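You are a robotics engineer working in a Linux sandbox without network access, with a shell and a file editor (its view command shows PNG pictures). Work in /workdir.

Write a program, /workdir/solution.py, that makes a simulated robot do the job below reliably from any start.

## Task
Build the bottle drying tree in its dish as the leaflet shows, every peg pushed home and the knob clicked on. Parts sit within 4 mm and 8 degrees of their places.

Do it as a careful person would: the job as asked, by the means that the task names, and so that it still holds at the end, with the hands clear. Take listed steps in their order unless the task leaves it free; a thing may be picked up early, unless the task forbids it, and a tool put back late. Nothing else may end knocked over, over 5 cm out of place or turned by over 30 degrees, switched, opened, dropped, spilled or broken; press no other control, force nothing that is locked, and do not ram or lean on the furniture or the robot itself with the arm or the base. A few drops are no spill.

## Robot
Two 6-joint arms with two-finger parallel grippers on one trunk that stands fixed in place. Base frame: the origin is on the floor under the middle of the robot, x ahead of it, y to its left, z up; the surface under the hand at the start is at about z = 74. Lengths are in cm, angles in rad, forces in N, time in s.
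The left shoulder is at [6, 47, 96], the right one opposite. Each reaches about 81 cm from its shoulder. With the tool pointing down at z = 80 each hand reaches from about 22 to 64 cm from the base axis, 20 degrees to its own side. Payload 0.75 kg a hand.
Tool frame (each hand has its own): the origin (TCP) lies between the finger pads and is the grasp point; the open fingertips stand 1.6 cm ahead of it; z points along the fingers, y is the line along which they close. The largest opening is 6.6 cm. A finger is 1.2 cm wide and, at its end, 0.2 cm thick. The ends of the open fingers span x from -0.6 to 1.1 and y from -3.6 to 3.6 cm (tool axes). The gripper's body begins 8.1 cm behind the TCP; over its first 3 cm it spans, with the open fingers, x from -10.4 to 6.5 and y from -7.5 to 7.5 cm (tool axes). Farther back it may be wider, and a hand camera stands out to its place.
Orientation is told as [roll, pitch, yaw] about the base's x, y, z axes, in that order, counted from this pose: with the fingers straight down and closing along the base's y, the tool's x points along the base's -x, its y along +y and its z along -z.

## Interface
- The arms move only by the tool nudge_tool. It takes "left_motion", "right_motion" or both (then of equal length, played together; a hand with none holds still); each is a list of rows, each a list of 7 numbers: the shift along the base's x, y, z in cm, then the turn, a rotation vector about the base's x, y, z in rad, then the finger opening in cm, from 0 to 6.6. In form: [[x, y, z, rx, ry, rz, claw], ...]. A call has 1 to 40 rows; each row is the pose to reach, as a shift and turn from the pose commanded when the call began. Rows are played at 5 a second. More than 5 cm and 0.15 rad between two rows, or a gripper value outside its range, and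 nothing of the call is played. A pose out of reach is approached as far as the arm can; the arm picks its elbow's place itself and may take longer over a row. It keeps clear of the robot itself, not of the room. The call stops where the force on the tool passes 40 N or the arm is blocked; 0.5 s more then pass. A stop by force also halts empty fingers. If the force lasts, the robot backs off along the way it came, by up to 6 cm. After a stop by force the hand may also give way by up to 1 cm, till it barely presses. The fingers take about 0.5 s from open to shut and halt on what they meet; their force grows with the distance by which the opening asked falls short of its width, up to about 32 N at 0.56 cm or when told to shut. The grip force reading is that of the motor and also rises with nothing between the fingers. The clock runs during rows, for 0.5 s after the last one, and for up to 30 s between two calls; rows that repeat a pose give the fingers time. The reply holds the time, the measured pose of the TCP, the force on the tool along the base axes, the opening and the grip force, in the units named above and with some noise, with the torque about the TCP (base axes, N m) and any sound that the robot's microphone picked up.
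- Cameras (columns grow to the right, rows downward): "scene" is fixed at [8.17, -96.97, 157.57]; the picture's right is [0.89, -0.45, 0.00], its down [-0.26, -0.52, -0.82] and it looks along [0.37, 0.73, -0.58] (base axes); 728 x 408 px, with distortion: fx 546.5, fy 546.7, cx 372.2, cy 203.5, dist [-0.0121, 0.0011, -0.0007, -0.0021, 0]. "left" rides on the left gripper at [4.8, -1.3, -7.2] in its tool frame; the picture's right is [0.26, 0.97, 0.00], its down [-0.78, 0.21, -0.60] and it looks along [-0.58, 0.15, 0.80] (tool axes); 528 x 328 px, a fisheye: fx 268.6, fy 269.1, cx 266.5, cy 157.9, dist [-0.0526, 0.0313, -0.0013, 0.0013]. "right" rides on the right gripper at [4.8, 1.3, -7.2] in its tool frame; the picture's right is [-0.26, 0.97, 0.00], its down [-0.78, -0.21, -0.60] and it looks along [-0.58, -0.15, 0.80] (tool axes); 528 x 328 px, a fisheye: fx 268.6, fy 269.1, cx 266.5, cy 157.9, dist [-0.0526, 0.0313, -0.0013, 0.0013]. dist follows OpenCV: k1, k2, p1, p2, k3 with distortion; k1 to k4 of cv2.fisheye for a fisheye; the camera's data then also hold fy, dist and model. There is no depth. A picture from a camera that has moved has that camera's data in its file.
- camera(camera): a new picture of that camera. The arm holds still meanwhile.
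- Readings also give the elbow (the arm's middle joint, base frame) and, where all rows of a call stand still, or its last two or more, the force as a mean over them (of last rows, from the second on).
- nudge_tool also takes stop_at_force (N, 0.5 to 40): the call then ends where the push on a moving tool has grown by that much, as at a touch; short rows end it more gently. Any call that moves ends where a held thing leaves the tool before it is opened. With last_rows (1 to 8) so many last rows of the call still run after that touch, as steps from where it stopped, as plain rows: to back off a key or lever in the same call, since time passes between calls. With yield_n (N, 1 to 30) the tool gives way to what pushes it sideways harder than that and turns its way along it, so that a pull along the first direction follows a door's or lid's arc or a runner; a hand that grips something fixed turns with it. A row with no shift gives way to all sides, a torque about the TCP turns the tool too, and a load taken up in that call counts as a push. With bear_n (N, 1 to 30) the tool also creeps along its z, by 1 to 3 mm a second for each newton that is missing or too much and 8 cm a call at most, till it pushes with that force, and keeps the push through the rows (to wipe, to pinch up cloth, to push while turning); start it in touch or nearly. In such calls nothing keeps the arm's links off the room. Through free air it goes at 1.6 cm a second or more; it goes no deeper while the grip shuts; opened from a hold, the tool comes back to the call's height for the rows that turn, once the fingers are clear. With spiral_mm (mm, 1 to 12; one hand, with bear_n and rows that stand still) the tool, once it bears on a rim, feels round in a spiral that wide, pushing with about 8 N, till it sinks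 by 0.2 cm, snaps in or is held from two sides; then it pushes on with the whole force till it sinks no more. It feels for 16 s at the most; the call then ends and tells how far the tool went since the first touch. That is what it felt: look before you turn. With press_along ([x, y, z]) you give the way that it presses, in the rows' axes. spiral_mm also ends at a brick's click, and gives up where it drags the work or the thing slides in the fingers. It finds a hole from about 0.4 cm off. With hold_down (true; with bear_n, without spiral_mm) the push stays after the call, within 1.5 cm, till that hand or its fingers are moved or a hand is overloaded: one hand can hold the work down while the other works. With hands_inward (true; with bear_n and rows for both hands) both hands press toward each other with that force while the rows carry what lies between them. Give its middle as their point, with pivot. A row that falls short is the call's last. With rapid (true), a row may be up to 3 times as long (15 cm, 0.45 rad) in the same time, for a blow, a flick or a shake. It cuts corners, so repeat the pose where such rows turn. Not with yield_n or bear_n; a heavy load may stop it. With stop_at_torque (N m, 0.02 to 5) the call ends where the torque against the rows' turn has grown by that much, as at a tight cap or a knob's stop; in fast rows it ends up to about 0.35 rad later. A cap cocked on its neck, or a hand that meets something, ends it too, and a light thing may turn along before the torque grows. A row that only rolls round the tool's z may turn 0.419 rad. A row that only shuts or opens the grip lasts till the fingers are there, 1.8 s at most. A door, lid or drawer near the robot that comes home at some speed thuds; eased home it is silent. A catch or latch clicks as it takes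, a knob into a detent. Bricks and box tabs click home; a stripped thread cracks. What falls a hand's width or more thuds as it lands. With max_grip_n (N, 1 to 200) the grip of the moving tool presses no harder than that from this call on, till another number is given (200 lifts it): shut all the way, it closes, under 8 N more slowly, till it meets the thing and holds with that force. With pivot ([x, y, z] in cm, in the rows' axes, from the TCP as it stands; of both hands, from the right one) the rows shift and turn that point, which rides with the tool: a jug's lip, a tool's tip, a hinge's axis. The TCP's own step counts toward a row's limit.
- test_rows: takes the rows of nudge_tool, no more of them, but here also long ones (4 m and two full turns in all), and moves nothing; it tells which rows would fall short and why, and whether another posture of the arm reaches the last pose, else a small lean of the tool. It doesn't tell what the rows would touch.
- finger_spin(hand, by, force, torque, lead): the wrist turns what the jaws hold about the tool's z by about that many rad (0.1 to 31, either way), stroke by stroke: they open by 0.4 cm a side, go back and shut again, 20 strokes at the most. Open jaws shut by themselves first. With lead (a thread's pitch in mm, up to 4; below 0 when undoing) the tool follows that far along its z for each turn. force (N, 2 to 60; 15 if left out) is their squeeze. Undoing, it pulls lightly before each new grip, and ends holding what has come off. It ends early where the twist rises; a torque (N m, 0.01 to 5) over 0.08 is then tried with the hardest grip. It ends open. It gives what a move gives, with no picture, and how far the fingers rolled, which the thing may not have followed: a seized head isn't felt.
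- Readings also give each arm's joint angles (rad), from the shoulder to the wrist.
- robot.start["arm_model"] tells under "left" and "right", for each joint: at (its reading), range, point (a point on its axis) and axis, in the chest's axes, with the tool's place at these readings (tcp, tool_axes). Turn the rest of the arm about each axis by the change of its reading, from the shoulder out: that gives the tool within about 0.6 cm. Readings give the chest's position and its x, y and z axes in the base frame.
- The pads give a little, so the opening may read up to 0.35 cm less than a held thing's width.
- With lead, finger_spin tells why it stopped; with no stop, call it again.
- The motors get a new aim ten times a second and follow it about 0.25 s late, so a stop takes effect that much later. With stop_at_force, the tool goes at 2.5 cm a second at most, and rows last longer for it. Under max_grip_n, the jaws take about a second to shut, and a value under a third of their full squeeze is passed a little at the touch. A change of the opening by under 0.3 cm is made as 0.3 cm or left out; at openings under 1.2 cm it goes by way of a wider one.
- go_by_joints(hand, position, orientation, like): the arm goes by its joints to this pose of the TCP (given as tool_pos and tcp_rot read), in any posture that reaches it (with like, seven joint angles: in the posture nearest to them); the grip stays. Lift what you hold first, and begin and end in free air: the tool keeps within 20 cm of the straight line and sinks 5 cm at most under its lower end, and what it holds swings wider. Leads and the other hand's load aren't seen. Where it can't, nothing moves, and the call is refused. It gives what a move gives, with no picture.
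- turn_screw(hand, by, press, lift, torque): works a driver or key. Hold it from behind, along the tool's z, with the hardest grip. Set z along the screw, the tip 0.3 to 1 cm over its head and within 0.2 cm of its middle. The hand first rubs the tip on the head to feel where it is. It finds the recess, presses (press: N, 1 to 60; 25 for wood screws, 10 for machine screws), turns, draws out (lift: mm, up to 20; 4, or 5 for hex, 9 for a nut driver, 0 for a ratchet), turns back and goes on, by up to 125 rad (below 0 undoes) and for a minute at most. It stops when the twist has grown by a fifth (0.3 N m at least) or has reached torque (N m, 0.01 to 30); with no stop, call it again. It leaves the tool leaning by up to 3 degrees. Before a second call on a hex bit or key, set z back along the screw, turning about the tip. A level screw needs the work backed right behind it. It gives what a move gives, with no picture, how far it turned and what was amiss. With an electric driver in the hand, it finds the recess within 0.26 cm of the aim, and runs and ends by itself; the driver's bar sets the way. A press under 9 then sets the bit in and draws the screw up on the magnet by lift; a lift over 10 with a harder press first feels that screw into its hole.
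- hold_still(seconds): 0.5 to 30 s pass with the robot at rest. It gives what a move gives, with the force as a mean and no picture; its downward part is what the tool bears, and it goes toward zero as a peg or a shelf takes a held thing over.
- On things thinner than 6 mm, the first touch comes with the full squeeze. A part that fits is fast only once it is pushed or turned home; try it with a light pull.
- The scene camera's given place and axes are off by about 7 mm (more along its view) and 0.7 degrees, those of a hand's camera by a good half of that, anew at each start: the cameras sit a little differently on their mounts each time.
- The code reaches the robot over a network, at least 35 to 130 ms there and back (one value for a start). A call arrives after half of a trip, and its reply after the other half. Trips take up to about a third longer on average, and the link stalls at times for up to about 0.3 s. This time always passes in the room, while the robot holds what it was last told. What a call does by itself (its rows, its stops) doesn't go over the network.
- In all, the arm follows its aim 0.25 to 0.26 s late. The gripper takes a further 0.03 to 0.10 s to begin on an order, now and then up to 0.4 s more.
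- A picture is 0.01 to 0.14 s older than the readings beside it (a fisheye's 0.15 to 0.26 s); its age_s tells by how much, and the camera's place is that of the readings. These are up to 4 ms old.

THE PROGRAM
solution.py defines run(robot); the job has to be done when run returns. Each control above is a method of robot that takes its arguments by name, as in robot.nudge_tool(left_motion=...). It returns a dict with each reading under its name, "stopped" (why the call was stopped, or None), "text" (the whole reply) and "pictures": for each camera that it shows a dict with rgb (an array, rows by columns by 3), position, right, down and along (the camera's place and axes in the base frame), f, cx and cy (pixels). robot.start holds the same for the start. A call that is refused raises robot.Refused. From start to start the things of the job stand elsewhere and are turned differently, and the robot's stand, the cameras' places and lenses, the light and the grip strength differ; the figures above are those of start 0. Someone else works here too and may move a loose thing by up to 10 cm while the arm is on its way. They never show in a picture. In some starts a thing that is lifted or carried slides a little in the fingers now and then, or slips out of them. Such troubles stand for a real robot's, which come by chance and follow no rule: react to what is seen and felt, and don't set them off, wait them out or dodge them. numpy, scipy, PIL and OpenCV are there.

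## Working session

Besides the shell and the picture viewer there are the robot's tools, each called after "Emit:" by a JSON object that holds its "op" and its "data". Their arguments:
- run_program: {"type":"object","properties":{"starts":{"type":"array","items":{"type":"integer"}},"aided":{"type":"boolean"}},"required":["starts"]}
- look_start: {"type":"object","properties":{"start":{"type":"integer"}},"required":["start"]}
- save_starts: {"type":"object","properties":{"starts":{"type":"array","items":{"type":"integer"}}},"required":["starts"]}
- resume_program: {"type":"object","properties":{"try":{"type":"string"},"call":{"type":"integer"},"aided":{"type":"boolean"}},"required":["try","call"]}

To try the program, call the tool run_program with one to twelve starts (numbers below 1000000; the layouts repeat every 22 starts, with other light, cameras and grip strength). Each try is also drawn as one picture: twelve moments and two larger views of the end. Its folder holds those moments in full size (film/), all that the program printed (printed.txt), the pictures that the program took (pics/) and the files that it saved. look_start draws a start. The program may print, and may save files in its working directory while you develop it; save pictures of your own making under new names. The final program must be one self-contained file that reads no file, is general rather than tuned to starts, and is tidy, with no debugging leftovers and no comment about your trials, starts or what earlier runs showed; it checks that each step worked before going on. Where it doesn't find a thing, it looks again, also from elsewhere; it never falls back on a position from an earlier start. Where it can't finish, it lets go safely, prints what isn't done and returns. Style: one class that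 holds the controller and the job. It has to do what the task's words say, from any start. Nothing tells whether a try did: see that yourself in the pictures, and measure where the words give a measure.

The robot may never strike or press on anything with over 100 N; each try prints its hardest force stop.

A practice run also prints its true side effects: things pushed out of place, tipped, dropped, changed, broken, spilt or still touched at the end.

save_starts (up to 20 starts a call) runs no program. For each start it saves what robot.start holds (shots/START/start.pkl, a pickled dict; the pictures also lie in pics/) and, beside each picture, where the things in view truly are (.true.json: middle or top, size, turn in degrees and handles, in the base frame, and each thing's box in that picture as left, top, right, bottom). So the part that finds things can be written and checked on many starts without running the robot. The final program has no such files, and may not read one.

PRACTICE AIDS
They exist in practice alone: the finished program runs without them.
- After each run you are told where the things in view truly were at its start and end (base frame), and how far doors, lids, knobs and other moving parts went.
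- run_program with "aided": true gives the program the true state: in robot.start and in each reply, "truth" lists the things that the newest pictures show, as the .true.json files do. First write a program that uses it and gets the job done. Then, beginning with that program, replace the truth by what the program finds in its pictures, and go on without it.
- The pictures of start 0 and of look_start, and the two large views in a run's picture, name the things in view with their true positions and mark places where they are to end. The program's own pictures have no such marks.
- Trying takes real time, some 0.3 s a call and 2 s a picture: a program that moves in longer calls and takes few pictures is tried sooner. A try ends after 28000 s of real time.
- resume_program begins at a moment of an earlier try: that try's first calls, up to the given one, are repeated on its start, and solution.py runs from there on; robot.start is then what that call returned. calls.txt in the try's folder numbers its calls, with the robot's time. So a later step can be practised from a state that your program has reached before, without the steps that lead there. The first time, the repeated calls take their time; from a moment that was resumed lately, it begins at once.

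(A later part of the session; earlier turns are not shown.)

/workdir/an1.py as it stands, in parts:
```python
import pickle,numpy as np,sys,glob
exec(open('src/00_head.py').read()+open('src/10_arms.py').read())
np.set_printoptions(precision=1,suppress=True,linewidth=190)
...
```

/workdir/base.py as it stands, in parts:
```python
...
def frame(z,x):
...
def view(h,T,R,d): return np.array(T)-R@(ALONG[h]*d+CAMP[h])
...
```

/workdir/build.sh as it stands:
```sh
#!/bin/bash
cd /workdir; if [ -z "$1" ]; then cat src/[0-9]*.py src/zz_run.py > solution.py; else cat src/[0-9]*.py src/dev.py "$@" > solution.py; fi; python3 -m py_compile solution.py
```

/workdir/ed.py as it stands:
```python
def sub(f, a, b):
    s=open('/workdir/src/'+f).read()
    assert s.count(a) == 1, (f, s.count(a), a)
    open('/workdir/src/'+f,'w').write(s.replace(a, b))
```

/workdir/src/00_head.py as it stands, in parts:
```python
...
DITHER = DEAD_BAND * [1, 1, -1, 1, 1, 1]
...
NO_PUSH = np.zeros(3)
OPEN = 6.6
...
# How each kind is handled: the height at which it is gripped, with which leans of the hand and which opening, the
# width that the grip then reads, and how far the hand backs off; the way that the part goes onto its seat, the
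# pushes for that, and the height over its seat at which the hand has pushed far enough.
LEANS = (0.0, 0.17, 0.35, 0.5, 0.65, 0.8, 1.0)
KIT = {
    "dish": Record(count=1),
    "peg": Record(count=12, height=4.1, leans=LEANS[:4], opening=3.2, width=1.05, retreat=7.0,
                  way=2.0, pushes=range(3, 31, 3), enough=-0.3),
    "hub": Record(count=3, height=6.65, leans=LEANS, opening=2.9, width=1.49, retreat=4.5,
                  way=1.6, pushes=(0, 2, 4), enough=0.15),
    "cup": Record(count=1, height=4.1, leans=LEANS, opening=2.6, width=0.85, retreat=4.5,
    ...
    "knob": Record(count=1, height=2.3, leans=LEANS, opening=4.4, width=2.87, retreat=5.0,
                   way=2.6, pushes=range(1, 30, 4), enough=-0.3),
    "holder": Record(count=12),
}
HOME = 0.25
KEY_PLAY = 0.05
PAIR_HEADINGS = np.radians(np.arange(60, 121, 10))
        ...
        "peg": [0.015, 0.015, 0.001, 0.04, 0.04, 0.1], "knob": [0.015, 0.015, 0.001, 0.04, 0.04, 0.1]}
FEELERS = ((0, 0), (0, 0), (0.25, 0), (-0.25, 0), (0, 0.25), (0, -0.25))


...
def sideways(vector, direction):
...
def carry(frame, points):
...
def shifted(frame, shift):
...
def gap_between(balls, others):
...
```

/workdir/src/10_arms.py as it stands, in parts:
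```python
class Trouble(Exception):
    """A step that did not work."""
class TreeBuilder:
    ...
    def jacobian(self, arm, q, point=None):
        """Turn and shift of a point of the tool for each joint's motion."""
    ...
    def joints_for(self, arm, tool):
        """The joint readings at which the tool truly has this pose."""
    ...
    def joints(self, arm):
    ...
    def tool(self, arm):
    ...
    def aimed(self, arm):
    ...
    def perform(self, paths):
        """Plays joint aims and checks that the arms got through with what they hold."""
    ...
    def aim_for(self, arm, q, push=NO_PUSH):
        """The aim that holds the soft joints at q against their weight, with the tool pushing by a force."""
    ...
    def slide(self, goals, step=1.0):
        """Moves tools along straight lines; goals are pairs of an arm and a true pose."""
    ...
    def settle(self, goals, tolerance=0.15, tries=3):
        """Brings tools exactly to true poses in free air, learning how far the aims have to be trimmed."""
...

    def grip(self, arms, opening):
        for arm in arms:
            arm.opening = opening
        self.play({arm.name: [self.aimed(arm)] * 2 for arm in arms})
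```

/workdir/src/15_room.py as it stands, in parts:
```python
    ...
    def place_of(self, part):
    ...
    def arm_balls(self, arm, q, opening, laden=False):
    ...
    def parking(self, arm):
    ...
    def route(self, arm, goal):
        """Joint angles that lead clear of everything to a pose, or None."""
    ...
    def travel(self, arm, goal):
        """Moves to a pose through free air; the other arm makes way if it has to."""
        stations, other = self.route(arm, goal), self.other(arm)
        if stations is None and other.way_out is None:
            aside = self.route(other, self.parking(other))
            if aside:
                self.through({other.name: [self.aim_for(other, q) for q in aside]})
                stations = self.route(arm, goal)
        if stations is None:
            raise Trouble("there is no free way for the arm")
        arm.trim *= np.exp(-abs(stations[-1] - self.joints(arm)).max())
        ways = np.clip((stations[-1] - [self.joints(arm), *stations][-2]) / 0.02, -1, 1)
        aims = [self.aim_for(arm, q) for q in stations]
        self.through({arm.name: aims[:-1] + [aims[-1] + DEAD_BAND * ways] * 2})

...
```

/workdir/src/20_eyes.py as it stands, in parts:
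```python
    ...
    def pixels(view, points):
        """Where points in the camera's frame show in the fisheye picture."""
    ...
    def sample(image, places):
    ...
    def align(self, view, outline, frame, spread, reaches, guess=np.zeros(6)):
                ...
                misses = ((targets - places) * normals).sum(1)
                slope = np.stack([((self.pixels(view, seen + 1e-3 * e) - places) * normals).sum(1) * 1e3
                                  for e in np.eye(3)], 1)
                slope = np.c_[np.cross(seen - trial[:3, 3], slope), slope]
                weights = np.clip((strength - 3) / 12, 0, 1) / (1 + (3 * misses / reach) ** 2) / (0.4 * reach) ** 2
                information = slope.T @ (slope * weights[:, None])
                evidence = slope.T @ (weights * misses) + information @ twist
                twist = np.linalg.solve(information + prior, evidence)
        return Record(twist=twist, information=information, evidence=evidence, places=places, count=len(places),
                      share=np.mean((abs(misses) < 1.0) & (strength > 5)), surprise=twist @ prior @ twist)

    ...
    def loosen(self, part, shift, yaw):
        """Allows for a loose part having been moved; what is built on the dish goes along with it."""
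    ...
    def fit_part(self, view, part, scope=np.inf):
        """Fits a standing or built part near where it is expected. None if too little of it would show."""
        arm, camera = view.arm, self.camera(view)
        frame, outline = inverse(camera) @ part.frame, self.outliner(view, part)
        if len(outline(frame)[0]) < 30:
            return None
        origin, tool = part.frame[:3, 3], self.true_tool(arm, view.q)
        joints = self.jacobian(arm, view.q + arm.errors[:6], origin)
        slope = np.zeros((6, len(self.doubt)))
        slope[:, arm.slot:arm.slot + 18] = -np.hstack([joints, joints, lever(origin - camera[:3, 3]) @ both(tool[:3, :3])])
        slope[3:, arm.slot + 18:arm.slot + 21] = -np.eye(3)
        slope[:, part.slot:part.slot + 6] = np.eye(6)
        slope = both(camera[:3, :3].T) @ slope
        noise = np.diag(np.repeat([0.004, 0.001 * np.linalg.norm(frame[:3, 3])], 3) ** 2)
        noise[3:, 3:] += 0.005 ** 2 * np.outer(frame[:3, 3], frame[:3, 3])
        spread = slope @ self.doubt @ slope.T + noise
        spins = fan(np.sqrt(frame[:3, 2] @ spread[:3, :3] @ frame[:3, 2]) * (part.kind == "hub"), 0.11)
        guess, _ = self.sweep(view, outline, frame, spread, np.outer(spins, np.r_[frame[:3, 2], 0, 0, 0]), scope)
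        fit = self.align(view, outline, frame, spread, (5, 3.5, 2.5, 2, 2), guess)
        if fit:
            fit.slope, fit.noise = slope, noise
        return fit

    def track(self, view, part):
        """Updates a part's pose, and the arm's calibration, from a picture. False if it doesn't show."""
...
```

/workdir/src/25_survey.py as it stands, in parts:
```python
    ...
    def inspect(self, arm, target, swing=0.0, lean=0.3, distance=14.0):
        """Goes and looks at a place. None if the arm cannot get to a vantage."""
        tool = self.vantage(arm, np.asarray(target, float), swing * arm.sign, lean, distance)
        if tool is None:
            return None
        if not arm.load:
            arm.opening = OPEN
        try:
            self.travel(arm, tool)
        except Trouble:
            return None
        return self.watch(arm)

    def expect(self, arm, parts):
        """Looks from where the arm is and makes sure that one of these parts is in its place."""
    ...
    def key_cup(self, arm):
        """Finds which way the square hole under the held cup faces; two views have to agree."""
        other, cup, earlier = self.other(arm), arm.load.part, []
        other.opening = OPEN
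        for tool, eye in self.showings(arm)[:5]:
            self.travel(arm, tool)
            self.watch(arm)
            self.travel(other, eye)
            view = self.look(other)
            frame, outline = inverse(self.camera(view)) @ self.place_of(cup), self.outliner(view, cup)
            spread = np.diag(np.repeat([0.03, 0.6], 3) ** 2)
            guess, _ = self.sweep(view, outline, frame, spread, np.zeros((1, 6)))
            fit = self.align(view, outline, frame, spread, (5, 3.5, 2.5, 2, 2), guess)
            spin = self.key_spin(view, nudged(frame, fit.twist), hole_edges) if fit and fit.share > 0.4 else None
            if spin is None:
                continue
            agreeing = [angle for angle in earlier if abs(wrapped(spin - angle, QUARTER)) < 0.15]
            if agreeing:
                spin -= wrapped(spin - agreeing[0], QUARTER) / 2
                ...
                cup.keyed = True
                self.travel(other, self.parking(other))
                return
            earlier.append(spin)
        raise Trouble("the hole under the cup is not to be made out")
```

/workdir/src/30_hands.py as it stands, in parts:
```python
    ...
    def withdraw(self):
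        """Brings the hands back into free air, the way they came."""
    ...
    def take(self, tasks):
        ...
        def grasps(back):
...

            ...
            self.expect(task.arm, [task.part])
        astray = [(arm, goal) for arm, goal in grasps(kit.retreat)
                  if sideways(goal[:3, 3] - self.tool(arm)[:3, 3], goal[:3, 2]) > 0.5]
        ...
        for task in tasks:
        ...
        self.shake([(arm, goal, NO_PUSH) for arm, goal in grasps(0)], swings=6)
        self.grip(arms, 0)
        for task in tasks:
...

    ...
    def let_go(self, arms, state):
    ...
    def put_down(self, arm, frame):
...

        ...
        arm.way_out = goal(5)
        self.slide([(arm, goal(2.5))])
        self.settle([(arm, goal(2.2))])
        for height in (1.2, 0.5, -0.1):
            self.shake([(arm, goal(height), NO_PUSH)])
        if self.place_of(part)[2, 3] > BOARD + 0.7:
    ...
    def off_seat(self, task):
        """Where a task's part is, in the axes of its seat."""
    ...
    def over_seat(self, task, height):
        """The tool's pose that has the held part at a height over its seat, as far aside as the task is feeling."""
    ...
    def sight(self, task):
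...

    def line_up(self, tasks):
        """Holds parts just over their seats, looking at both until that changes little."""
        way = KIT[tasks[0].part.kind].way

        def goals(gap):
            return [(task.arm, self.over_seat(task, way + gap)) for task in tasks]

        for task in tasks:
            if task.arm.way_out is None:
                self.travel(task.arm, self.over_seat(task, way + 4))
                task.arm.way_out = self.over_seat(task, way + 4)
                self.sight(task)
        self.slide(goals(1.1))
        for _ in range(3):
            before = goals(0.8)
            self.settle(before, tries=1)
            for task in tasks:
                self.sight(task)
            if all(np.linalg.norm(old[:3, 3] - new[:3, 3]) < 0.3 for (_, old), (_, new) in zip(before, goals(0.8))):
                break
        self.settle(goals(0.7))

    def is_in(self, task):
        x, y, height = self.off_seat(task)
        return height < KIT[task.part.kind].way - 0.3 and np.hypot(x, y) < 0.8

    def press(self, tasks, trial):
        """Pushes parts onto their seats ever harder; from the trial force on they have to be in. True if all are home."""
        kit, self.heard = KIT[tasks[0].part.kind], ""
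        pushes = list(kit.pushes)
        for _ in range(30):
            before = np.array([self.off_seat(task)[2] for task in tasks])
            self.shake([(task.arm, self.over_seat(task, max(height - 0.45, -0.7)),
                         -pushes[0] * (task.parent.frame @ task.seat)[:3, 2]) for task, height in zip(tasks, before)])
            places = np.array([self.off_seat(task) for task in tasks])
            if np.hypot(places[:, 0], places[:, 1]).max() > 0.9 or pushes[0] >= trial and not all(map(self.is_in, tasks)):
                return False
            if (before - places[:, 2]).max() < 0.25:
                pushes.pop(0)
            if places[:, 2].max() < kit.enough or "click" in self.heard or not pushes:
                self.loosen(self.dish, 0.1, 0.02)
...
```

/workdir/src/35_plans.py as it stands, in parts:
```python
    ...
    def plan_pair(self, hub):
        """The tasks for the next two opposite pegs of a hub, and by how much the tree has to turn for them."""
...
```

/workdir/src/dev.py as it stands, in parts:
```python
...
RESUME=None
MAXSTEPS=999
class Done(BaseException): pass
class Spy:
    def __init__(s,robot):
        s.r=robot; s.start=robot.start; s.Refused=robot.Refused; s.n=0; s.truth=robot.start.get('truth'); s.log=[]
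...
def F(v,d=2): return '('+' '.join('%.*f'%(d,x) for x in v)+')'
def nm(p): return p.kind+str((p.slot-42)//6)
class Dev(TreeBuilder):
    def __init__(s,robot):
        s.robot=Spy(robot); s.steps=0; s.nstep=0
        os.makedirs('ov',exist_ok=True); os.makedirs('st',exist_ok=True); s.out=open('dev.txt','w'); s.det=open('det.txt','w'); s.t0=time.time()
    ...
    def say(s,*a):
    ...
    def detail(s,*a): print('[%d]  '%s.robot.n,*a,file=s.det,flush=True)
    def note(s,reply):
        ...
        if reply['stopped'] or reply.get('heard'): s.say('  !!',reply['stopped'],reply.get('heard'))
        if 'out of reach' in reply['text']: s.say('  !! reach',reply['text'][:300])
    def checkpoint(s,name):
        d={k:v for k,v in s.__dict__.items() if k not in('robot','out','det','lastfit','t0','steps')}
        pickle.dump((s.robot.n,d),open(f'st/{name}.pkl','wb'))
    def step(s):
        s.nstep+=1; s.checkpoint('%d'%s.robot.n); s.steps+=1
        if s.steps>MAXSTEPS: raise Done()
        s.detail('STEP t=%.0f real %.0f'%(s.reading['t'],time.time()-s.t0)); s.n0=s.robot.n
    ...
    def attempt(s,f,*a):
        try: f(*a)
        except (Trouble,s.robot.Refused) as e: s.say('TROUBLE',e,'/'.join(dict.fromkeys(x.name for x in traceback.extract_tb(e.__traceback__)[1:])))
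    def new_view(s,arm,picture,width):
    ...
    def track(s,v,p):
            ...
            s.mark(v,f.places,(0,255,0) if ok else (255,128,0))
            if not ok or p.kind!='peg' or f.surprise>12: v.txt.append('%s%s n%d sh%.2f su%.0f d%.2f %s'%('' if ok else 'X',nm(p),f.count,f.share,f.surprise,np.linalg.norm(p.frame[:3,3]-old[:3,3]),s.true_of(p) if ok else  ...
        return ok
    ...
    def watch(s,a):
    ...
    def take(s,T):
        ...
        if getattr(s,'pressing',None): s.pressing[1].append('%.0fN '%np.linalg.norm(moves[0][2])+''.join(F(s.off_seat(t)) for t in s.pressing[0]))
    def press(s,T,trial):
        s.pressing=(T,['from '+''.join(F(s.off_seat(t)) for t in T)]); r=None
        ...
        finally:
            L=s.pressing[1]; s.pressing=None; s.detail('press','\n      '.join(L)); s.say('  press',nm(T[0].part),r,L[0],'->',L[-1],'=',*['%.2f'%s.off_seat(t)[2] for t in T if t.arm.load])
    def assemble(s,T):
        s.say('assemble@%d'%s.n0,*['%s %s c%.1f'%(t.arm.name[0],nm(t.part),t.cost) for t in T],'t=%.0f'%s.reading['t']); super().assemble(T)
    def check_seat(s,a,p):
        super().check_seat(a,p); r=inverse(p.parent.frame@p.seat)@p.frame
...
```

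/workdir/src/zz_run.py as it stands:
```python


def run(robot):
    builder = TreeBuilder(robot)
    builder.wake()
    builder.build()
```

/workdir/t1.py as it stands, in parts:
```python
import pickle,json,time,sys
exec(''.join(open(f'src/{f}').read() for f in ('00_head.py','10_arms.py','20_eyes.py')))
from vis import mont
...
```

View /workdir/v/a.png

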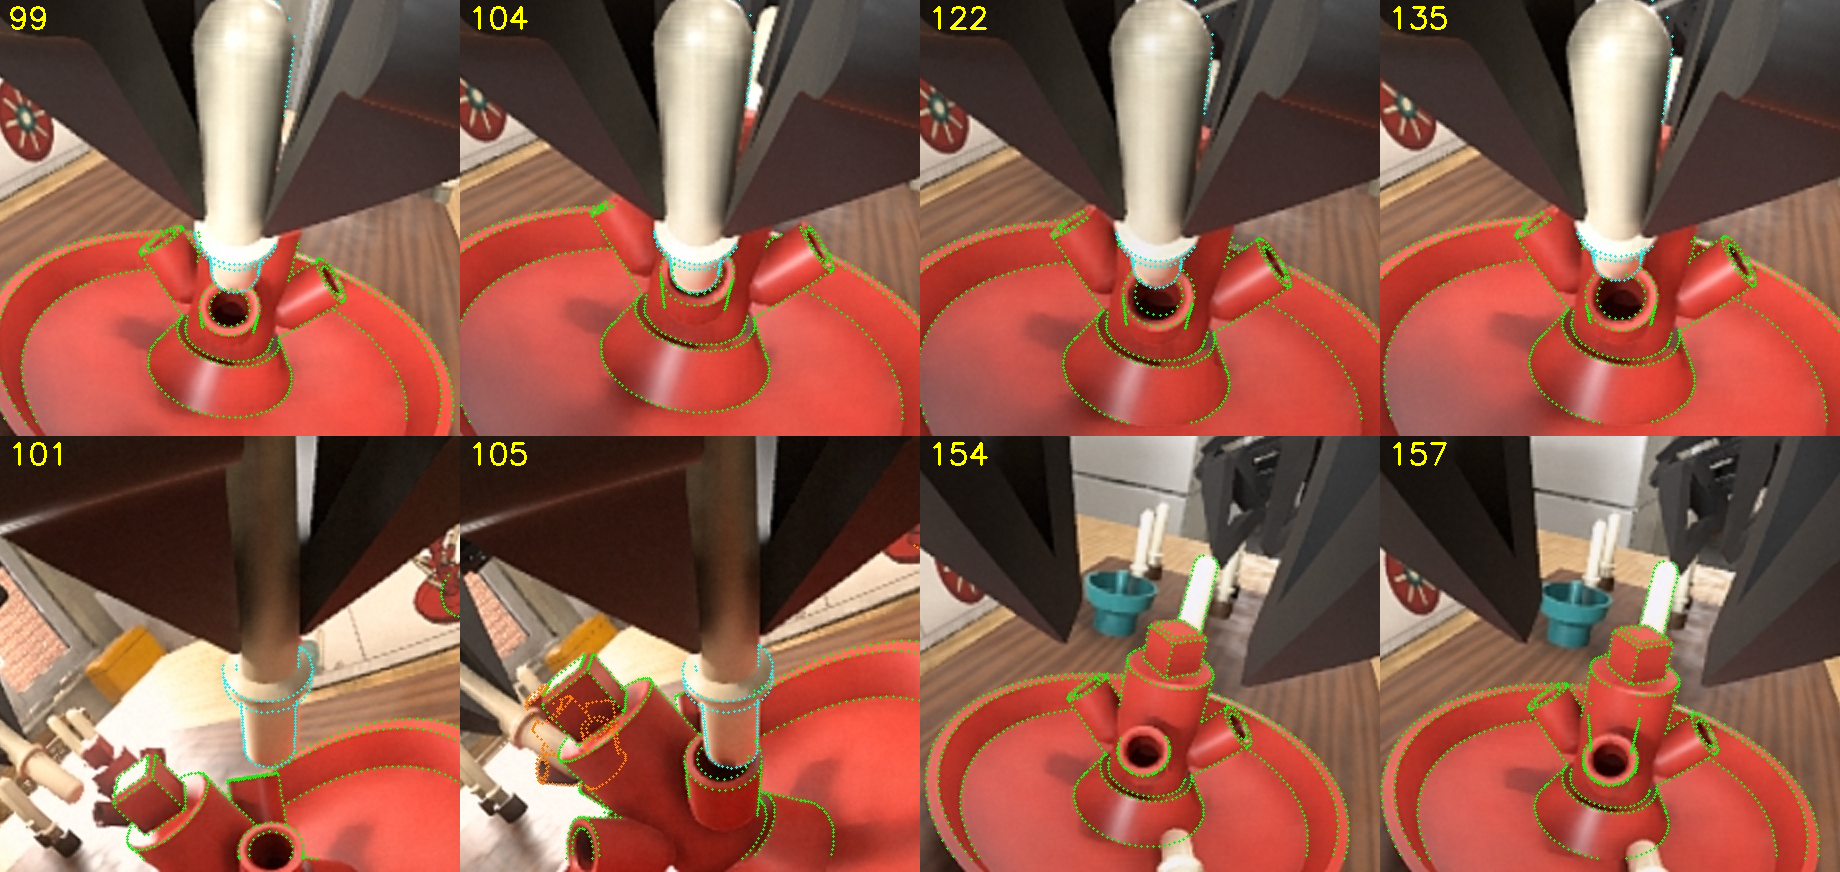

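```bash
cd /workdir; python3 - <<'E'
from ed import sub
sub('15_room.py','''        """Moves to a pose through free air; the other arm makes way if it has to."""
        stations, other = self.route(arm, goal), self.other(arm)
        if stations is None and other.way_out is None:
''','''        """Moves to a pose through free air; the other arm, if it is idle, makes room there and on the way."""
        other = self.other(arm)
        room = gap_between(self.arm_balls(arm, self.joints_for(arm, goal), OPEN, True),
                           self.arm_balls(other, self.joints(other), OPEN, True))
        if other.way_out is not None:
            stations = self.route(arm, goal) if room > 0 else None
        else:
            stations = self.route(arm, goal) if room > 9 else None
        if stations is None and other.way_out is None:
''')
sub('25_survey.py','''            self.travel(arm, tool)
            self.watch(arm)
            self.travel(other, eye)
''','''            self.travel(arm, tool)
            self.watch(arm)
            arm.way_out = tool
            self.travel(other, eye)
''')
sub('25_survey.py','''                self.travel(other, self.parking(other))
                return
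            earlier''','''                self.travel(other, self.parking(other))
                return
            earlier''')
sub('dev.py',"""s.say('  !! reach',reply['text'][:300])""","""s.say('  !! reach',[(k[:5],v[:150]) for k,v in reply.items() if 'out of reach' in k])""")
E
cat > x.py <<'E'
RESUME='/workdir/runs/019_start2/st/96.pkl'
def job(s):
    s.withdraw()
    hub=s.built[0]; T,spin=s.plan_pair(hub)
    for t in T: t.part.parent,t.part.seat=t.parent,t.seat
    old=s.shake
    def shake(moves,*a,**k):
        old(moves,*a,**k)
        s.say(' '.join('%s e%s trim%s o%s'%(arm.name[0],F((s.joints(arm)-s.joints_for(arm,g))*1000,0),F(arm.trim*1000,0),F(s.off_seat([t for t in T if t.arm is arm][0]))) for arm,g,_ in moves))
    s.shake=shake
    s.line_up(T)
    for t in T: s.say(t.arm.name,F(s.joints(t.arm)),'J',(s.jacobian(t.arm,s.joints(t.arm),s.place_of(t.part)[:3,3])[3:].T@(t.parent.frame@t.seat)[:3,:3]).T)
    for rep in range(2):
      for h in (3.5,3.5,3.0,3.0,2.5,2.5,2.5):
        s.settle([(t.arm,s.over_seat(t,h)) for t in T],tries=1)
    s.say('no trim update')
    for amp in ((1,1,4),(1.6,.7,6),(2.2,.4,8)):
      s.say(amp)
      for h in (3.5,3.0,2.5,3.0,3.5,2.5):
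        s.shake([(t.arm,s.over_seat(t,h),NO_PUSH) for t in T],*amp)
E
./build.sh x.py
```

```text
(no output)
```

Emit:
{"op": "resume_program", "data": {"try": "019_start2", "call": 96, "aided": true}}

```text
start 2: the program crashed; ended at 174 s after 0 calls; force stops 0; side effects: tree peg1 is still touched; tree peg7 is still touched; picture: runs/020_start2/film.png
truly, at the start (base frame, cm): bottle tree dish middle [57.1, 4.7, 77.1], turned -91.0 degrees; bottle tree hub middle [59.9, 24.5, 78.5], turned 95.0 degrees; bottle peg middle [46.4, 33.3, 79.1], turned -91.0 degrees; bottle peg middle [54.9, 33.2, 79.1], turned -91.0 degrees; bottle peg middle [63.4, 33.2, 79.1], turned -91.0 degrees; bottle peg middle [46.5, 39.3, 79.1], turned -91.0 degrees; bottle tree hub middle [40.1, -14.1, 78.5], turned -17.0 degrees; bottle peg middle [55.0, 39.2, 79.1], turned -91.0 degrees; bottle peg middle [63.5, 39.2, 79.1], turned -91.0 degrees; bottle peg middle [45.8, -23.7, 79.1], turned -91.0 degrees; bottle peg middle [54.3, -23.8, 79.1], turned -91.0 degrees; bottle tree hub middle [41.4, 22.5, 78.5], turned 115.0 degrees; bottle peg middle [62.8, -23.8, 79.1], turned -91.0 degrees; bottle peg middle [45.8, -29.7, 79.1], turned -91.0 degrees; bottle peg middle [54.3, -29.8, 79.1], turned -91.0 degrees; bottle peg middle [62.8, -29.8, 79.1], turned -91.0 degrees
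truly, at the end (base frame, cm): bottle tree dish middle [54.1, 5.6, 77.1], turned -88.0 degrees; bottle tree hub middle [59.9, 24.5, 78.5], turned 95.0 degrees; bottle peg middle [46.4, 33.3, 79.1], turned -91.0 degrees; bottle peg middle [54.9, 33.2, 79.1], turned -91.0 degrees; bottle peg middle [63.4, 33.2, 79.1], turned -91.0 degrees; bottle peg middle [46.5, 39.3, 79.1], turned -91.0 degrees; bottle tree hub middle [54.1, 5.6, 81.1], turned 3.0 degrees; bottle peg middle [55.0, 39.2, 79.1], turned -91.0 degrees; bottle peg middle [63.5, 39.2, 79.1], turned -91.0 degrees; bottle peg middle [45.9, -23.7, 79.1], turned -91.0 degrees; bottle peg middle [54.3, -23.8, 79.1], turned -91.0 degrees; bottle tree hub middle [41.4, 22.5, 78.5], turned 115.0 degrees; bottle peg middle [62.8, -23.8, 79.1], turned -91.0 degrees; bottle peg middle [45.8, -29.7, 79.1], turned -91.0 degrees; bottle peg middle [54.3, -29.8, 79.1], turned -91.0 degrees; bottle peg middle [62.8, -29.8, 79.1], turned -91.0 degrees
Traceback (most recent call last):
  File "solution.py", line 1846, in run
    s=Dev(robot)
  File "solution.py", line 1759, in __init__
    s.robot.n,d=pickle.load(open(RESUME,'rb')); super().__init__(s.robot); s.__dict__.update(d); s.nstep-=1
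                                                ~~~~~~~~~~~~~~~~^^^^^^^^^
  File "solution.py", line 330, in __init__
    self.arms = {hand: self.new_arm(hand, 21 * k) for k, hand in enumerate(HANDS)}
                       ~~~~~~~~~~~~^^^^^^^^^^^^^^
  File "solution.py", line 347, in new_arm
    mount=inverse(tool) @ self.given_camera(start["pictures"][hand]), errors=np.zeros(21),
                                            ~~~~~~~~~~~~~~~~~^^^^^^
KeyError: 'left'
```

```bash
cd /workdir; python3 - <<'E'
from ed import sub
sub('dev.py',"super().__init__(s.robot); s.__dict__.update(d); s.nstep-=1","s.__dict__.update(d); s.nstep-=1")
E
./build.sh x.py
```

```text
(no output)
```

Emit:
{"op": "resume_program", "data": {"try": "019_start2", "call": 96, "aided": true}}

```text
start 2: the program ran to its end; ended at 306 s after 44 calls; force stops 0; side effects: tree peg1 is still touched; tree peg7 is still touched; picture: runs/021_start2/film.png
truly, at the start (base frame, cm): bottle tree dish middle [57.1, 4.7, 77.1], turned -91.0 degrees; bottle tree hub middle [59.9, 24.5, 78.5], turned 95.0 degrees; bottle peg middle [46.4, 33.3, 79.1], turned -91.0 degrees; bottle peg middle [54.9, 33.2, 79.1], turned -91.0 degrees; bottle peg middle [63.4, 33.2, 79.1], turned -91.0 degrees; bottle peg middle [46.5, 39.3, 79.1], turned -91.0 degrees; bottle tree hub middle [40.1, -14.1, 78.5], turned -17.0 degrees; bottle peg middle [55.0, 39.2, 79.1], turned -91.0 degrees; bottle peg middle [63.5, 39.2, 79.1], turned -91.0 degrees; bottle peg middle [45.8, -23.7, 79.1], turned -91.0 degrees; bottle peg middle [54.3, -23.8, 79.1], turned -91.0 degrees; bottle tree hub middle [41.4, 22.5, 78.5], turned 115.0 degrees; bottle peg middle [62.8, -23.8, 79.1], turned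 -91.0 degrees; bottle peg middle [45.8, -29.7, 79.1], turned -91.0 degrees; bottle peg middle [54.3, -29.8, 79.1], turned -91.0 degrees; bottle peg middle [62.8, -29.8, 79.1], turned -91.0 degrees
truly, at the end (base frame, cm): bottle tree dish middle [54.1, 5.6, 77.1], turned -88.0 degrees; bottle tree hub middle [59.9, 24.5, 78.5], turned 95.0 degrees; bottle peg middle [53.6, 11.8, 84.2], turned 112.0 degrees; bottle peg middle [54.9, 33.2, 79.1], turned -91.0 degrees; bottle peg middle [63.4, 33.2, 79.1], turned -91.0 degrees; bottle peg middle [46.5, 39.3, 79.1], turned -91.0 degrees; bottle tree hub middle [54.1, 5.5, 81.1], turned 3.0 degrees; bottle peg middle [55.0, 39.2, 79.1], turned -91.0 degrees; bottle peg middle [63.5, 39.2, 79.1], turned -91.0 degrees; bottle peg middle [54.1, -0.8, 84.5], turned 20.0 degrees; bottle peg middle [54.3, -23.8, 79.1], turned -91.0 degrees; bottle tree hub middle [41.4, 22.5, 78.5], turned 115.0 degrees; bottle peg middle [62.8, -23.8, 79.1], turned -91.0 degrees; bottle peg middle [45.8, -29.7, 79.1], turned -91.0 degrees; bottle peg middle [54.3, -29.8, 79.1], turned -91.0 degrees; bottle peg middle [62.8, -29.8, 79.1], turned -91.0 degrees
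```

```bash
cd /workdir; cat runs/021*/dev.txt | cut -c1-250
```

```text
[103] l e(-0 4 5 -4 2 3) trim(0 -0 -0 -0 0 0) o(0.04 -0.47 2.56) r e(-0 3 6 10 -6 -12) trim(0 -0 -0 0 0 0) o(-0.28 0.11 2.60)
[106] l e(0 2 -3 -0 2 1) trim(0 -2 -3 2 -1 -2) o(-0.00 0.02 2.67) r e(-2 -2 2 5 0 -3) trim(0 -2 -3 -5 3 7) o(0.02 -0.09 2.83)
[107] r e(2 -2 -4 -6 2 7) trim(1 -1 -4 -8 3 8) o(0.24 -0.05 2.76)
[108] r e(0 -0 8 1 0 -2) trim(-0 0 -2 -5 2 5) o(-0.16 0.30 2.53)
[108] left (0.42 0.77 1.25 0.83 0.96 -1.49) J [[ 50.08  -4.75  13.76   8.26  23.09   0.26]
 [ 17.35 -45.46 -41.55  18.68  -9.88  -0.47]
 [-30.59 -40.53 -16.49  -0.03   0.19   0.  ]]
[108] right (0.59 0.85 1.26 1.31 0.59 -1.13) J [[ 52.48 -41.49 -26.23  11.46  16.46   1.37]
 [ 29.52  30.1   38.01  -8.19  18.38   0.47]
 [-32.6  -45.71 -20.41   3.71  -3.46   0.02]]
[109] l e(-0 2 -3 1 1 2) trim(0 -3 -1 2 -2 -2) o(-0.03 0.05 3.49) r e(1 6 -4 -1 -3 -1) trim(-0 0 -6 -6 2 6) o(-0.16 -0.02 3.31)
[110] l e(0 -3 -2 -1 -2 -1) trim(0 -4 1 2 -2 -3) o(-0.04 0.22 3.64) r e(1 -1 -1 -9 -2 7) trim(-1 -3 -4 -5 4 6) o(0.00 -0.04 3.55)
[111] l e(-1 -6 3 2 -1 -6) trim(-0 -3 2 2 -1 -3) o(-0.01 0.21 3.25) r e(-1 -5 -7 -8 0 9) trim(-1 -2 -3 0 5 3) o(0.24 -0.39 3.39)
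[112] l e(0 -2 3 4 1 -1) trim(0 1 0 1 -0 1) o(0.14 0.06 3.03) r e(-2 -3 4 3 1 2) trim(-0 0 1 4 5 -2) o(-0.03 0.04 3.09)
[113] l e(1 0 -7 -1 0 5) trim(0 2 -1 -1 -1 1) o(-0.02 0.27 2.56) r e(0 -1 -5 -8 3 4) trim(1 2 -2 3 4 -3) o(0.15 -0.10 2.61)
[114] l e(-1 3 5 0 -8 -1) trim(-1 2 2 -1 -1 -1) o(-0.15 -0.31 2.30) r e(-0 6 3 19 -1 -18) trim(0 2 1 7 2 -6) o(-0.17 0.09 2.25)
[115] l e(0 2 -1 -2 6 1) trim(-0 0 -0 -1 3 -1) o(0.10 -0.16 2.42) r e(-0 3 2 -3 2 6) trim(1 -1 -0 -4 3 4) o(-0.20 0.22 2.30)
[116] l e(1 4 -4 -6 -1 3) trim(-0 -1 -0 0 -0 -1) o(-0.10 -0.11 3.36) r e(3 2 2 -9 -4 5) trim(1 -3 -1 -2 2 1) o(-0.14 0.23 3.23)
[117] l e(-0 -0 0 2 -1 -3) trim(-1 -3 2 3 0 -3) o(-0.02 0.05 3.51) r e(-1 1 -2 3 3 -1) trim(-1 -4 -2 3 4 -1) o(0.02 -0.05 3.53)
[118] l e(-1 -7 4 3 1 -2) trim(-1 -3 2 2 1 -1) o(0.11 0.18 3.24) r e(-1 -7 3 2 4 -1) trim(-0 -5 -1 2 3 -1) o(0.27 -0.05 3.29)
[119] l e(-2 1 -2 3 2 -1) trim(-0 1 -1 0 0 -0) o(-0.07 0.05 3.05) r e(1 -1 3 1 -6 1) trim(0 -1 -3 1 1 -0) o(-0.09 0.03 2.94)
[120] l e(0 1 -5 -1 -0 -1) trim(1 -0 1 -1 -1 1) o(-0.06 0.14 2.52) r e(-1 -4 -7 -4 -3 6) trim(-1 -0 -4 1 4 -1) o(0.21 -0.42 2.85)
[121] l e(2 5 -1 -3 1 3) trim(1 -1 3 -1 -1 1) o(0.04 -0.21 2.28) r e(0 2 -2 -3 4 5) trim(-0 2 -1 3 5 -4) o(0.02 0.08 2.44)
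[122] l e(-1 2 1 -4 1 3) trim(-0 -3 4 1 -1 -1) o(-0.07 -0.23 2.44) r e(-1 0 -3 13 -1 -17) trim(-0 1 1 5 3 -7) o(0.14 -0.27 2.64)
[122] no trim update
[122] (1, 1, 4)
[123] l e(1 3 -2 2 1 0) trim(1 -4 4 3 -2 -2) o(0.02 -0.02 3.38) r e(-2 11 -1 2 6 -2) trim(0 1 2 -3 4 3) o(-0.41 0.31 3.07)
[124] l e(0 -7 6 0 -3 -3) trim(1 -4 4 3 -2 -2) o(0.04 0.11 3.19) r e(-3 1 4 5 3 -4) trim(0 1 2 -3 4 3) o(-0.15 0.09 2.99)
[125] l e(-3 -8 13 -1 1 -2) trim(1 -4 4 3 -2 -2) o(0.11 -0.22 2.71) r e(-1 -4 5 -1 4 -4) trim(0 1 2 -3 4 3) o(-0.01 0.11 2.59)
[126] l e(1 1 6 0 -6 -3) trim(1 -4 4 3 -2 -2) o(-0.01 -0.22 2.84) r e(2 2 15 -2 -2 3) trim(0 1 2 -3 4 3) o(-0.42 0.65 2.54)
[127] l e(-2 0 4 1 -1 -2) trim(1 -4 4 3 -2 -2) o(-0.05 -0.18 3.47) r e(1 5 13 4 1 -4) trim(0 1 2 -3 4 3) o(-0.41 0.63 3.02)
[128] l e(-1 -7 4 1 -4 -2) trim(1 -4 4 3 -2 -2) o(-0.03 0.17 2.73) r e(-2 -3 5 0 2 1) trim(0 1 2 -3 4 3) o(-0.07 0.08 2.61)
[128] (1.6, 0.7, 6)
[129] l e(1 3 -2 -3 0 1) trim(1 -4 4 3 -2 -2) o(-0.03 -0.12 3.38) r e(-0 6 6 -9 2 12) trim(0 1 2 -3 4 3) o(-0.47 0.54 3.04)
[130] l e(1 -10 8 -1 0 -3) trim(1 -4 4 3 -2 -2) o(0.18 0.10 3.26) r e(1 -4 6 -11 0 9) trim(0 1 2 -3 4 3) o(-0.05 0.22 3.01)
[131] l e(1 -6 4 -2 -2 1) trim(1 -4 4 3 -2 -2) o(0.07 0.09 2.65) r e(-1 -3 10 1 2 -0) trim(0 1 2 -3 4 3) o(-0.15 0.25 2.50)
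[132] l e(1 -1 3 0 -3 -0) trim(1 -4 4 3 -2 -2) o(0.04 -0.04 2.95) r e(1 7 3 6 1 -7) trim(0 1 2 -3 4 3) o(-0.24 0.31 2.61)
[133] l e(0 3 0 2 1 -1) trim(1 -4 4 3 -2 -2) o(0.04 -0.12 3.35) r e(-1 5 6 -9 4 10) trim(0 1 2 -3 4 3) o(-0.44 0.53 3.10)
[134] l e(0 -9 5 2 -1 -4) trim(1 -4 4 3 -2 -2) o(0.10 0.27 2.78) r e(-0 -2 5 3 -0 1) trim(0 1 2 -3 4 3) o(0.00 0.08 2.52)
[134] (2.2, 0.4, 8)
[135] l e(1 2 2 2 4 -1) trim(1 -4 4 3 -2 -2) o(0.16 -0.18 3.34) r e(2 7 6 -2 2 3) trim(0 1 2 -3 4 3) o(-0.34 0.56 2.98)
[136] l e(3 -7 4 3 -1 -3) trim(1 -4 4 3 -2 -2) o(0.23 0.27 3.15) r e(1 -2 8 2 -0 -3) trim(0 1 2 -3 4 3) o(-0.07 0.23 2.92)
[137] l e(-0 -4 -1 4 2 -5) trim(1 -4 4 3 -2 -2) o(0.08 0.27 2.68) r e(-1 -6 6 0 4 -3) trim(0 1 2 -3 4 3) o(0.11 0.11 2.65)
[138] l e(0 3 -2 0 3 -0) trim(1 -4 4 3 -2 -2) o(0.06 -0.09 2.90) r e(0 4 6 7 4 -8) trim(0 1 2 -3 4 3) o(-0.16 0.34 2.71)
[139] l e(-1 6 -5 0 4 -1) trim(1 -4 4 3 -2 -2) o(-0.05 -0.07 3.38) r e(2 5 8 6 4 -7) trim(0 1 2 -3 4 3) o(-0.19 0.52 3.06)
[140] l e(1 -6 9 6 -6 -3) trim(1 -4 4 3 -2 -2) o(0.13 0.12 2.57) r e(0 -6 6 -3 3 1) trim(0 1 2 -3 4 3) o(0.09 0.14 2.61)
[140] END t=306 real 250 {'hub': 2, 'peg': 12, 'cup': 1, 'knob': 1}
```

```bash
cd /workdir
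python3 - <<'E'
from ed import sub
import re
def cut(file,a,b,new):
    s=open('src/'+file).read(); i=s.index(a); j=s.index(b,i); open('src/'+file,'w').write(s[:i]+new+s[j:])
cut('10_arms.py','    def shake(','    def grip(','''    def shake(self, moves, sizes=TREMBLE):
        """Makes short moves (arm, true pose, push) with the aims trembling, which frees the joints of friction."""
        shares = np.minimum(np.arange(1, len(sizes) + 1) / (0.6 * len(sizes)), 1)
        paths = {}
        for arm, goal, push in moves:
            start, end = self.aimed(arm), self.aim_for(arm, self.joints_for(arm, goal), push)
            paths[arm.name] = [start + (end - start) * share + DITHER * size for share, size in zip(shares, sizes)]
        self.perform(paths)

    def inch(self, goals):
        """Makes a short step in free air, and trims the aims so that the next step like it is more exact."""
        self.shake([(arm, goal, NO_PUSH) for arm, goal in goals])
        for arm, goal in goals:
            arm.trim = np.clip(arm.trim + TRIM_GAIN * (self.joints_for(arm, goal) - self.joints(arm)), -0.03, 0.03)

    def relax(self, arms):
        """Ends a push without pulling."""
        self.shake([(arm, self.tool(arm), NO_PUSH) for arm in arms], np.zeros(6))

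''')
sub('00_head.py','''SAG = ''','''TREMBLE = (1.3, 1.3, -1.2, -1.2, 1.0, 1.0, -0.8, -0.8, 0.0)
TRIM_GAIN = np.array([0.5, 0.5, 0.45, 0.3, 0.4, 0.3])
SAG = ''')
sub('00_head.py','''FEELERS = ((0, 0), (0, 0), (0.25, 0), (-0.25, 0), (0, 0.25), (0, -0.25))
''','''# The tries at a seat: how far aside each one aims, and the push under which the part has to enter.
FEELERS = (((0, 0), 6), ((0, 0), 6), ((0, 0), 9), ((0.22, 0), 9), ((-0.22, 0), 9), ((0, 0.22), 9), ((0, -0.22), 9),
           ((0, 0), 15))
''')
sub('00_head.py','''HOME = 0.25
''','''ENTERED = 0.24
FIRM = 0.7
HOME = 0.25
''')
sub('00_head.py',"pushes=range(3, 31, 3), enough=-0.3)","pushes=range(3, 28, 3))")
s=open('src/00_head.py').read()
s=s.replace(", enough=0.15)",")").replace("pushes=range(1, 30, 4), enough=-0.3)","pushes=range(3, 31, 3))")
s=s.replace('''the way that the part goes onto its seat, the
# pushes for that, and the height over its seat at which the hand has pushed far enough.''','''the way that the part goes onto its seat, and
# the pushes for that.''')
open('src/00_head.py','w').write(s)
cut('30_hands.py','        astray = [','        self.grip(arms, 0)','''        if any(sideways(goal[:3, 3] - self.tool(arm)[:3, 3], goal[:3, 2]) > 0.6 for arm, goal in grasps(kit.retreat)):
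            self.slide(grasps(kit.retreat))
        for arm, goal in grasps(kit.retreat):
            arm.way_out = goal
        self.slide(grasps(3.3))
        self.inch(grasps(2.6))
        for task in tasks:
            self.expect(task.arm, [task.part])
        self.inch(grasps(1.9))
        self.inch(grasps(1.2))
        self.shake([(arm, goal, NO_PUSH) for arm, goal in grasps(0)])
''')
sub('30_hands.py','''        self.slide([(arm, goal(2.5))])
        self.settle([(arm, goal(2.2))])
        for height in (1.2, 0.5, -0.1):
''','''        self.slide([(arm, goal(3.6))])
        for height in (3.0, 2.5, 2.0):
            self.inch([(arm, goal(height))])
        for height in (1.2, 0.5, -0.1):
''')
cut('30_hands.py','    def line_up(','    def check_seat(','''    def line_up(self, tasks):
        """Brings parts down to their seats in small steps, looking at both on the way."""
        way = KIT[tasks[0].part.kind].way

        def goals(gap):
            return [(task.arm, self.over_seat(task, way + gap)) for task in tasks]

        arriving = [task for task in tasks if task.arm.way_out is None]
        for task in arriving:
            self.travel(task.arm, self.over_seat(task, way + 4))
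            task.arm.way_out = self.over_seat(task, way + 4)
            self.sight(task)
        if arriving:
            self.slide(goals(2.3))
            self.inch(goals(1.7))
        for _ in range(3):
            before = goals(1.2)
            self.inch(before)
            for task in tasks:
                self.sight(task)
            if all(np.linalg.norm(old[:3, 3] - new[:3, 3]) < 0.4 for (_, old), (_, new) in zip(before, goals(1.2))):
                break
            self.slide(goals(1.8))
        self.inch(goals(0.75))
        self.inch(goals(0.35))
        self.shake([(arm, goal, NO_PUSH) for arm, goal in goals(-0.2)])

    def depth(self, task):
        """How far a task's part has gone onto its seat; not at all if it is beside it."""
        x, y, height = self.off_seat(task)
        return (KIT[task.part.kind].way - height) * (np.hypot(x, y) < 0.8)

    def press(self, tasks, trial):
        """Pushes parts ever harder till they go no further. False if one has not entered under the trial push."""
        kit, self.heard = KIT[tasks[0].part.kind], ""
        pushes, stalls = list(kit.pushes), 0
        while pushes:
            before = np.array([self.depth(task) for task in tasks])
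            self.shake([(task.arm, self.over_seat(task, max(kit.way - depth - 0.45, -0.7)),
                         -pushes[0] * (task.parent.frame @ task.seat)[:3, 2]) for task, depth in zip(tasks, before)])
            depths = np.array([self.depth(task) for task in tasks])
            if depths.min() < ENTERED and (pushes[0] >= min(trial, pushes[-1]) or not depths.all()):
                return False
            gain = (np.minimum(depths, kit.way) - before).max()
            stalls = (stalls + 1) * (gain < 0.1)
            if "click" in self.heard or stalls >= 3 and depths.min() > kit.way - HOME and tasks[0].part.kind == "peg":
                break
            if gain < 0.25:
                pushes.pop(0)
        return True

    def ease(self, tasks):
        """Ends the push on parts and looks where they are now."""
        self.relax([task.arm for task in tasks])
        self.loosen(self.dish, 0.1, 0.02)
        for task in tasks:
            self.watch(task.arm)

    def assemble(self, tasks):
        """Puts parts on their seats at the same time; one that sits there already is gripped and pushed again."""
        outside = [task for task in tasks if task.part.state == "held"]
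        sitting = [task for task in tasks if task not in outside]
        for task in tasks:
            task.part.parent, task.part.seat = task.parent, task.seat
        self.loosen(self.dish, 0.1, 0.02)
        try:
            for aside, trial in FEELERS:
                for task in outside:
                    task.aside = aside
                if outside:
                    self.line_up(outside)
                if sitting:
                    self.take(sitting)
                sitting, pressed = [], self.press(tasks, trial)
                outside = [task for task in tasks if self.depth(task) < ENTERED]
                if pressed:
                    self.ease(tasks)
                    outside = [task for task in tasks if self.depth(task) < FIRM]
                else:
                    self.relax([task.arm for task in tasks])
                if not outside:
                    break
                self.slide([(task.arm, shifted(self.tool(task.arm), 1.7 * (task.parent.frame @ task.seat)[:3, 2]))
                            for task in outside], 0.5)
                self.loosen(self.dish, 0.1, 0.02)
            else:
                raise Trouble(f"a {tasks[0].part.kind} does not go onto its seat")
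        except Trouble:
            entered = [task for task in tasks if task.arm.load and self.depth(task) > ENTERED]
            if entered:
                self.ease(entered)
            raise
        finally:
            self.leave([task for task in tasks if task.arm.load and self.depth(task) > FIRM])

    def leave(self, tasks):
        """Lets go of parts on their seats and checks how they sit."""
        if not tasks:
            return
        for task in tasks:
            task.part.proud = max(self.off_seat(task)[2], 0)
            self.built += [task.part] * (task.part not in self.built)
        self.loosen(self.dish, 0.2, 0.03)
        self.let_go([task.arm for task in tasks], "built")
        for task in tasks:
            self.check_seat(task.arm, task.part)

''')
sub('20_eyes.py','''        return Record(twist=twist, information=information, evidence=evidence, places=places, count=len(places),
''','''        core = self.pixels(view, carry(trial, points * [0.6, 0.6, 1]))
        return Record(twist=twist, information=information, evidence=evidence, places=places, count=len(places),
                      redness=self.sample(view.colour["red"], core[None]).mean(),
''')
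sub('20_eyes.py','''        if fit:
            fit.slope, fit.noise = slope, noise
''','''        if fit:
            fit.slope, fit.noise = slope, noise
            fit.share *= part.kind in ("dish", "hub") or fit.redness < 0.55
''')
sub('dev.py',"'%s%s n%d sh%.2f su%.0f d%.2f %s'%('' if ok else 'X',nm(p),f.count,f.share,","'%s%s n%d sh%.2f r%.1f su%.0f d%.2f %s'%('' if ok else 'X',nm(p),f.count,f.share,f.redness,")
sub('dev.py',"""    def press(s,T,trial):""","""    def line_up(s,T):
        s.pressing=(T,[])
        try: super().line_up(T)
        finally: L=s.pressing[1]; s.pressing=None; s.detail('line_up',' '.join(x[3:] for x in L[-4:]))
    def press(s,T,trial):""")
sub('dev.py',""",'=',*['%.2f'%s.off_seat(t)[2] for t in T if t.arm.load])""",")")
sub('dev.py',"""    def check_seat(s,a,p):""","""    def leave(s,T):
        if T: s.say('  leave',*['%.2f'%s.off_seat(t)[2] for t in T])
        super().leave(T)
    def check_seat(s,a,p):""")
E
grep -n "settle\|is_in\|enough\|swings" src/*.py dry.py; echo "MAXSTEPS=14" > x.py; ./build.sh x.py; timeout 500 python3 dry.py 0 2 5 13 | tail -8
```

```text
src/30_hands.py:254:        """Turns the tree as far towards an angle as one stroke goes; dying swings centre each hub in its play."""
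2 [('d', 57, 5), ('h', 60, 24), ('h', 40, -14), ('h', 41, 22), ('c', 42, -5), ('k', 44, 15)] The drying tree is built.
   take Lh/0.6 c1.7 D[-4.3  0.2] [1.0] T57/81 [1.7] take Lh/0.5 c0.3 [0.8] T-60/-111 T-52/-51 [0.5] take Lh/0.6 c0.4 T46/45 [0.4] T60/90 T29/29 [0.5] T-32/-80 T-49/-49 take Lc/0.8 c0.8 key 223 take Lk/0.6 c0.6 | rows 4911 pics 129 9s
5 [('d', 47, 0), ('h', 51, 22), ('h', 52, -17), ('h', 32, 17), ('c', 34, -10), ('k', 33, -21)] The drying tree is built.
   take Rh/0.5 c0.4 D[-1.3  2.2] [0.2] T63/80 [1.3] take Lh/0.4 c0.2 [0.5] T-83/-98 [1.0] take Lh/0.5 c0.3 [0.2] T-60/-60 [0.2] T46/80 T34/34 take Rc/0.8 c0.6 key 219 take Rk/0.8 c0.7 | rows 4628 pics 120 8s
13 [('d', 37, -1), ('h', 40, 15), ('h', 42, -18), ('h', 23, 19), ('c', 26, -12), ('k', 24, -24)] The drying tree is built.
   take Lh/0.2 c0.1 D[0. 0.] [0.3] T-89/-90 [0.3] take Lh/0.4 c0.2 [0.9] T43/44 [0.2] take Rh/0.4 c0.2 [0.7] [0.9] T46/46 take Rc/0.4 c0.2 key 214 take Rk/0.4 c0.4 | rows 4144 pics 111 8s
```

```bash
cd /workdir; python3 - <<'E'
from ed import sub
sub('dev.py',"MAXSTEPS=999\n","MAXSTEPS=999\nMAXTROUBLE=5\nMAXREAL=3000\n")
sub('dev.py',"        if s.steps>MAXSTEPS: raise Done()","        if s.steps>MAXSTEPS or s.troubles>=MAXTROUBLE or time.time()-s.t0>MAXREAL: raise Done()")
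sub('dev.py',"s.steps=0; s.nstep=0","s.steps=0; s.nstep=0; s.troubles=0")
sub('dev.py',"'t0','steps')","'t0','steps','troubles')")
sub('dev.py',"as e: s.say('TROUBLE'","as e: s.troubles+=1; s.say('TROUBLE'")
E
echo "MAXTROUBLE=3; MAXREAL=1800" > x.py; ./build.sh x.py
```

```text
(no output)
```

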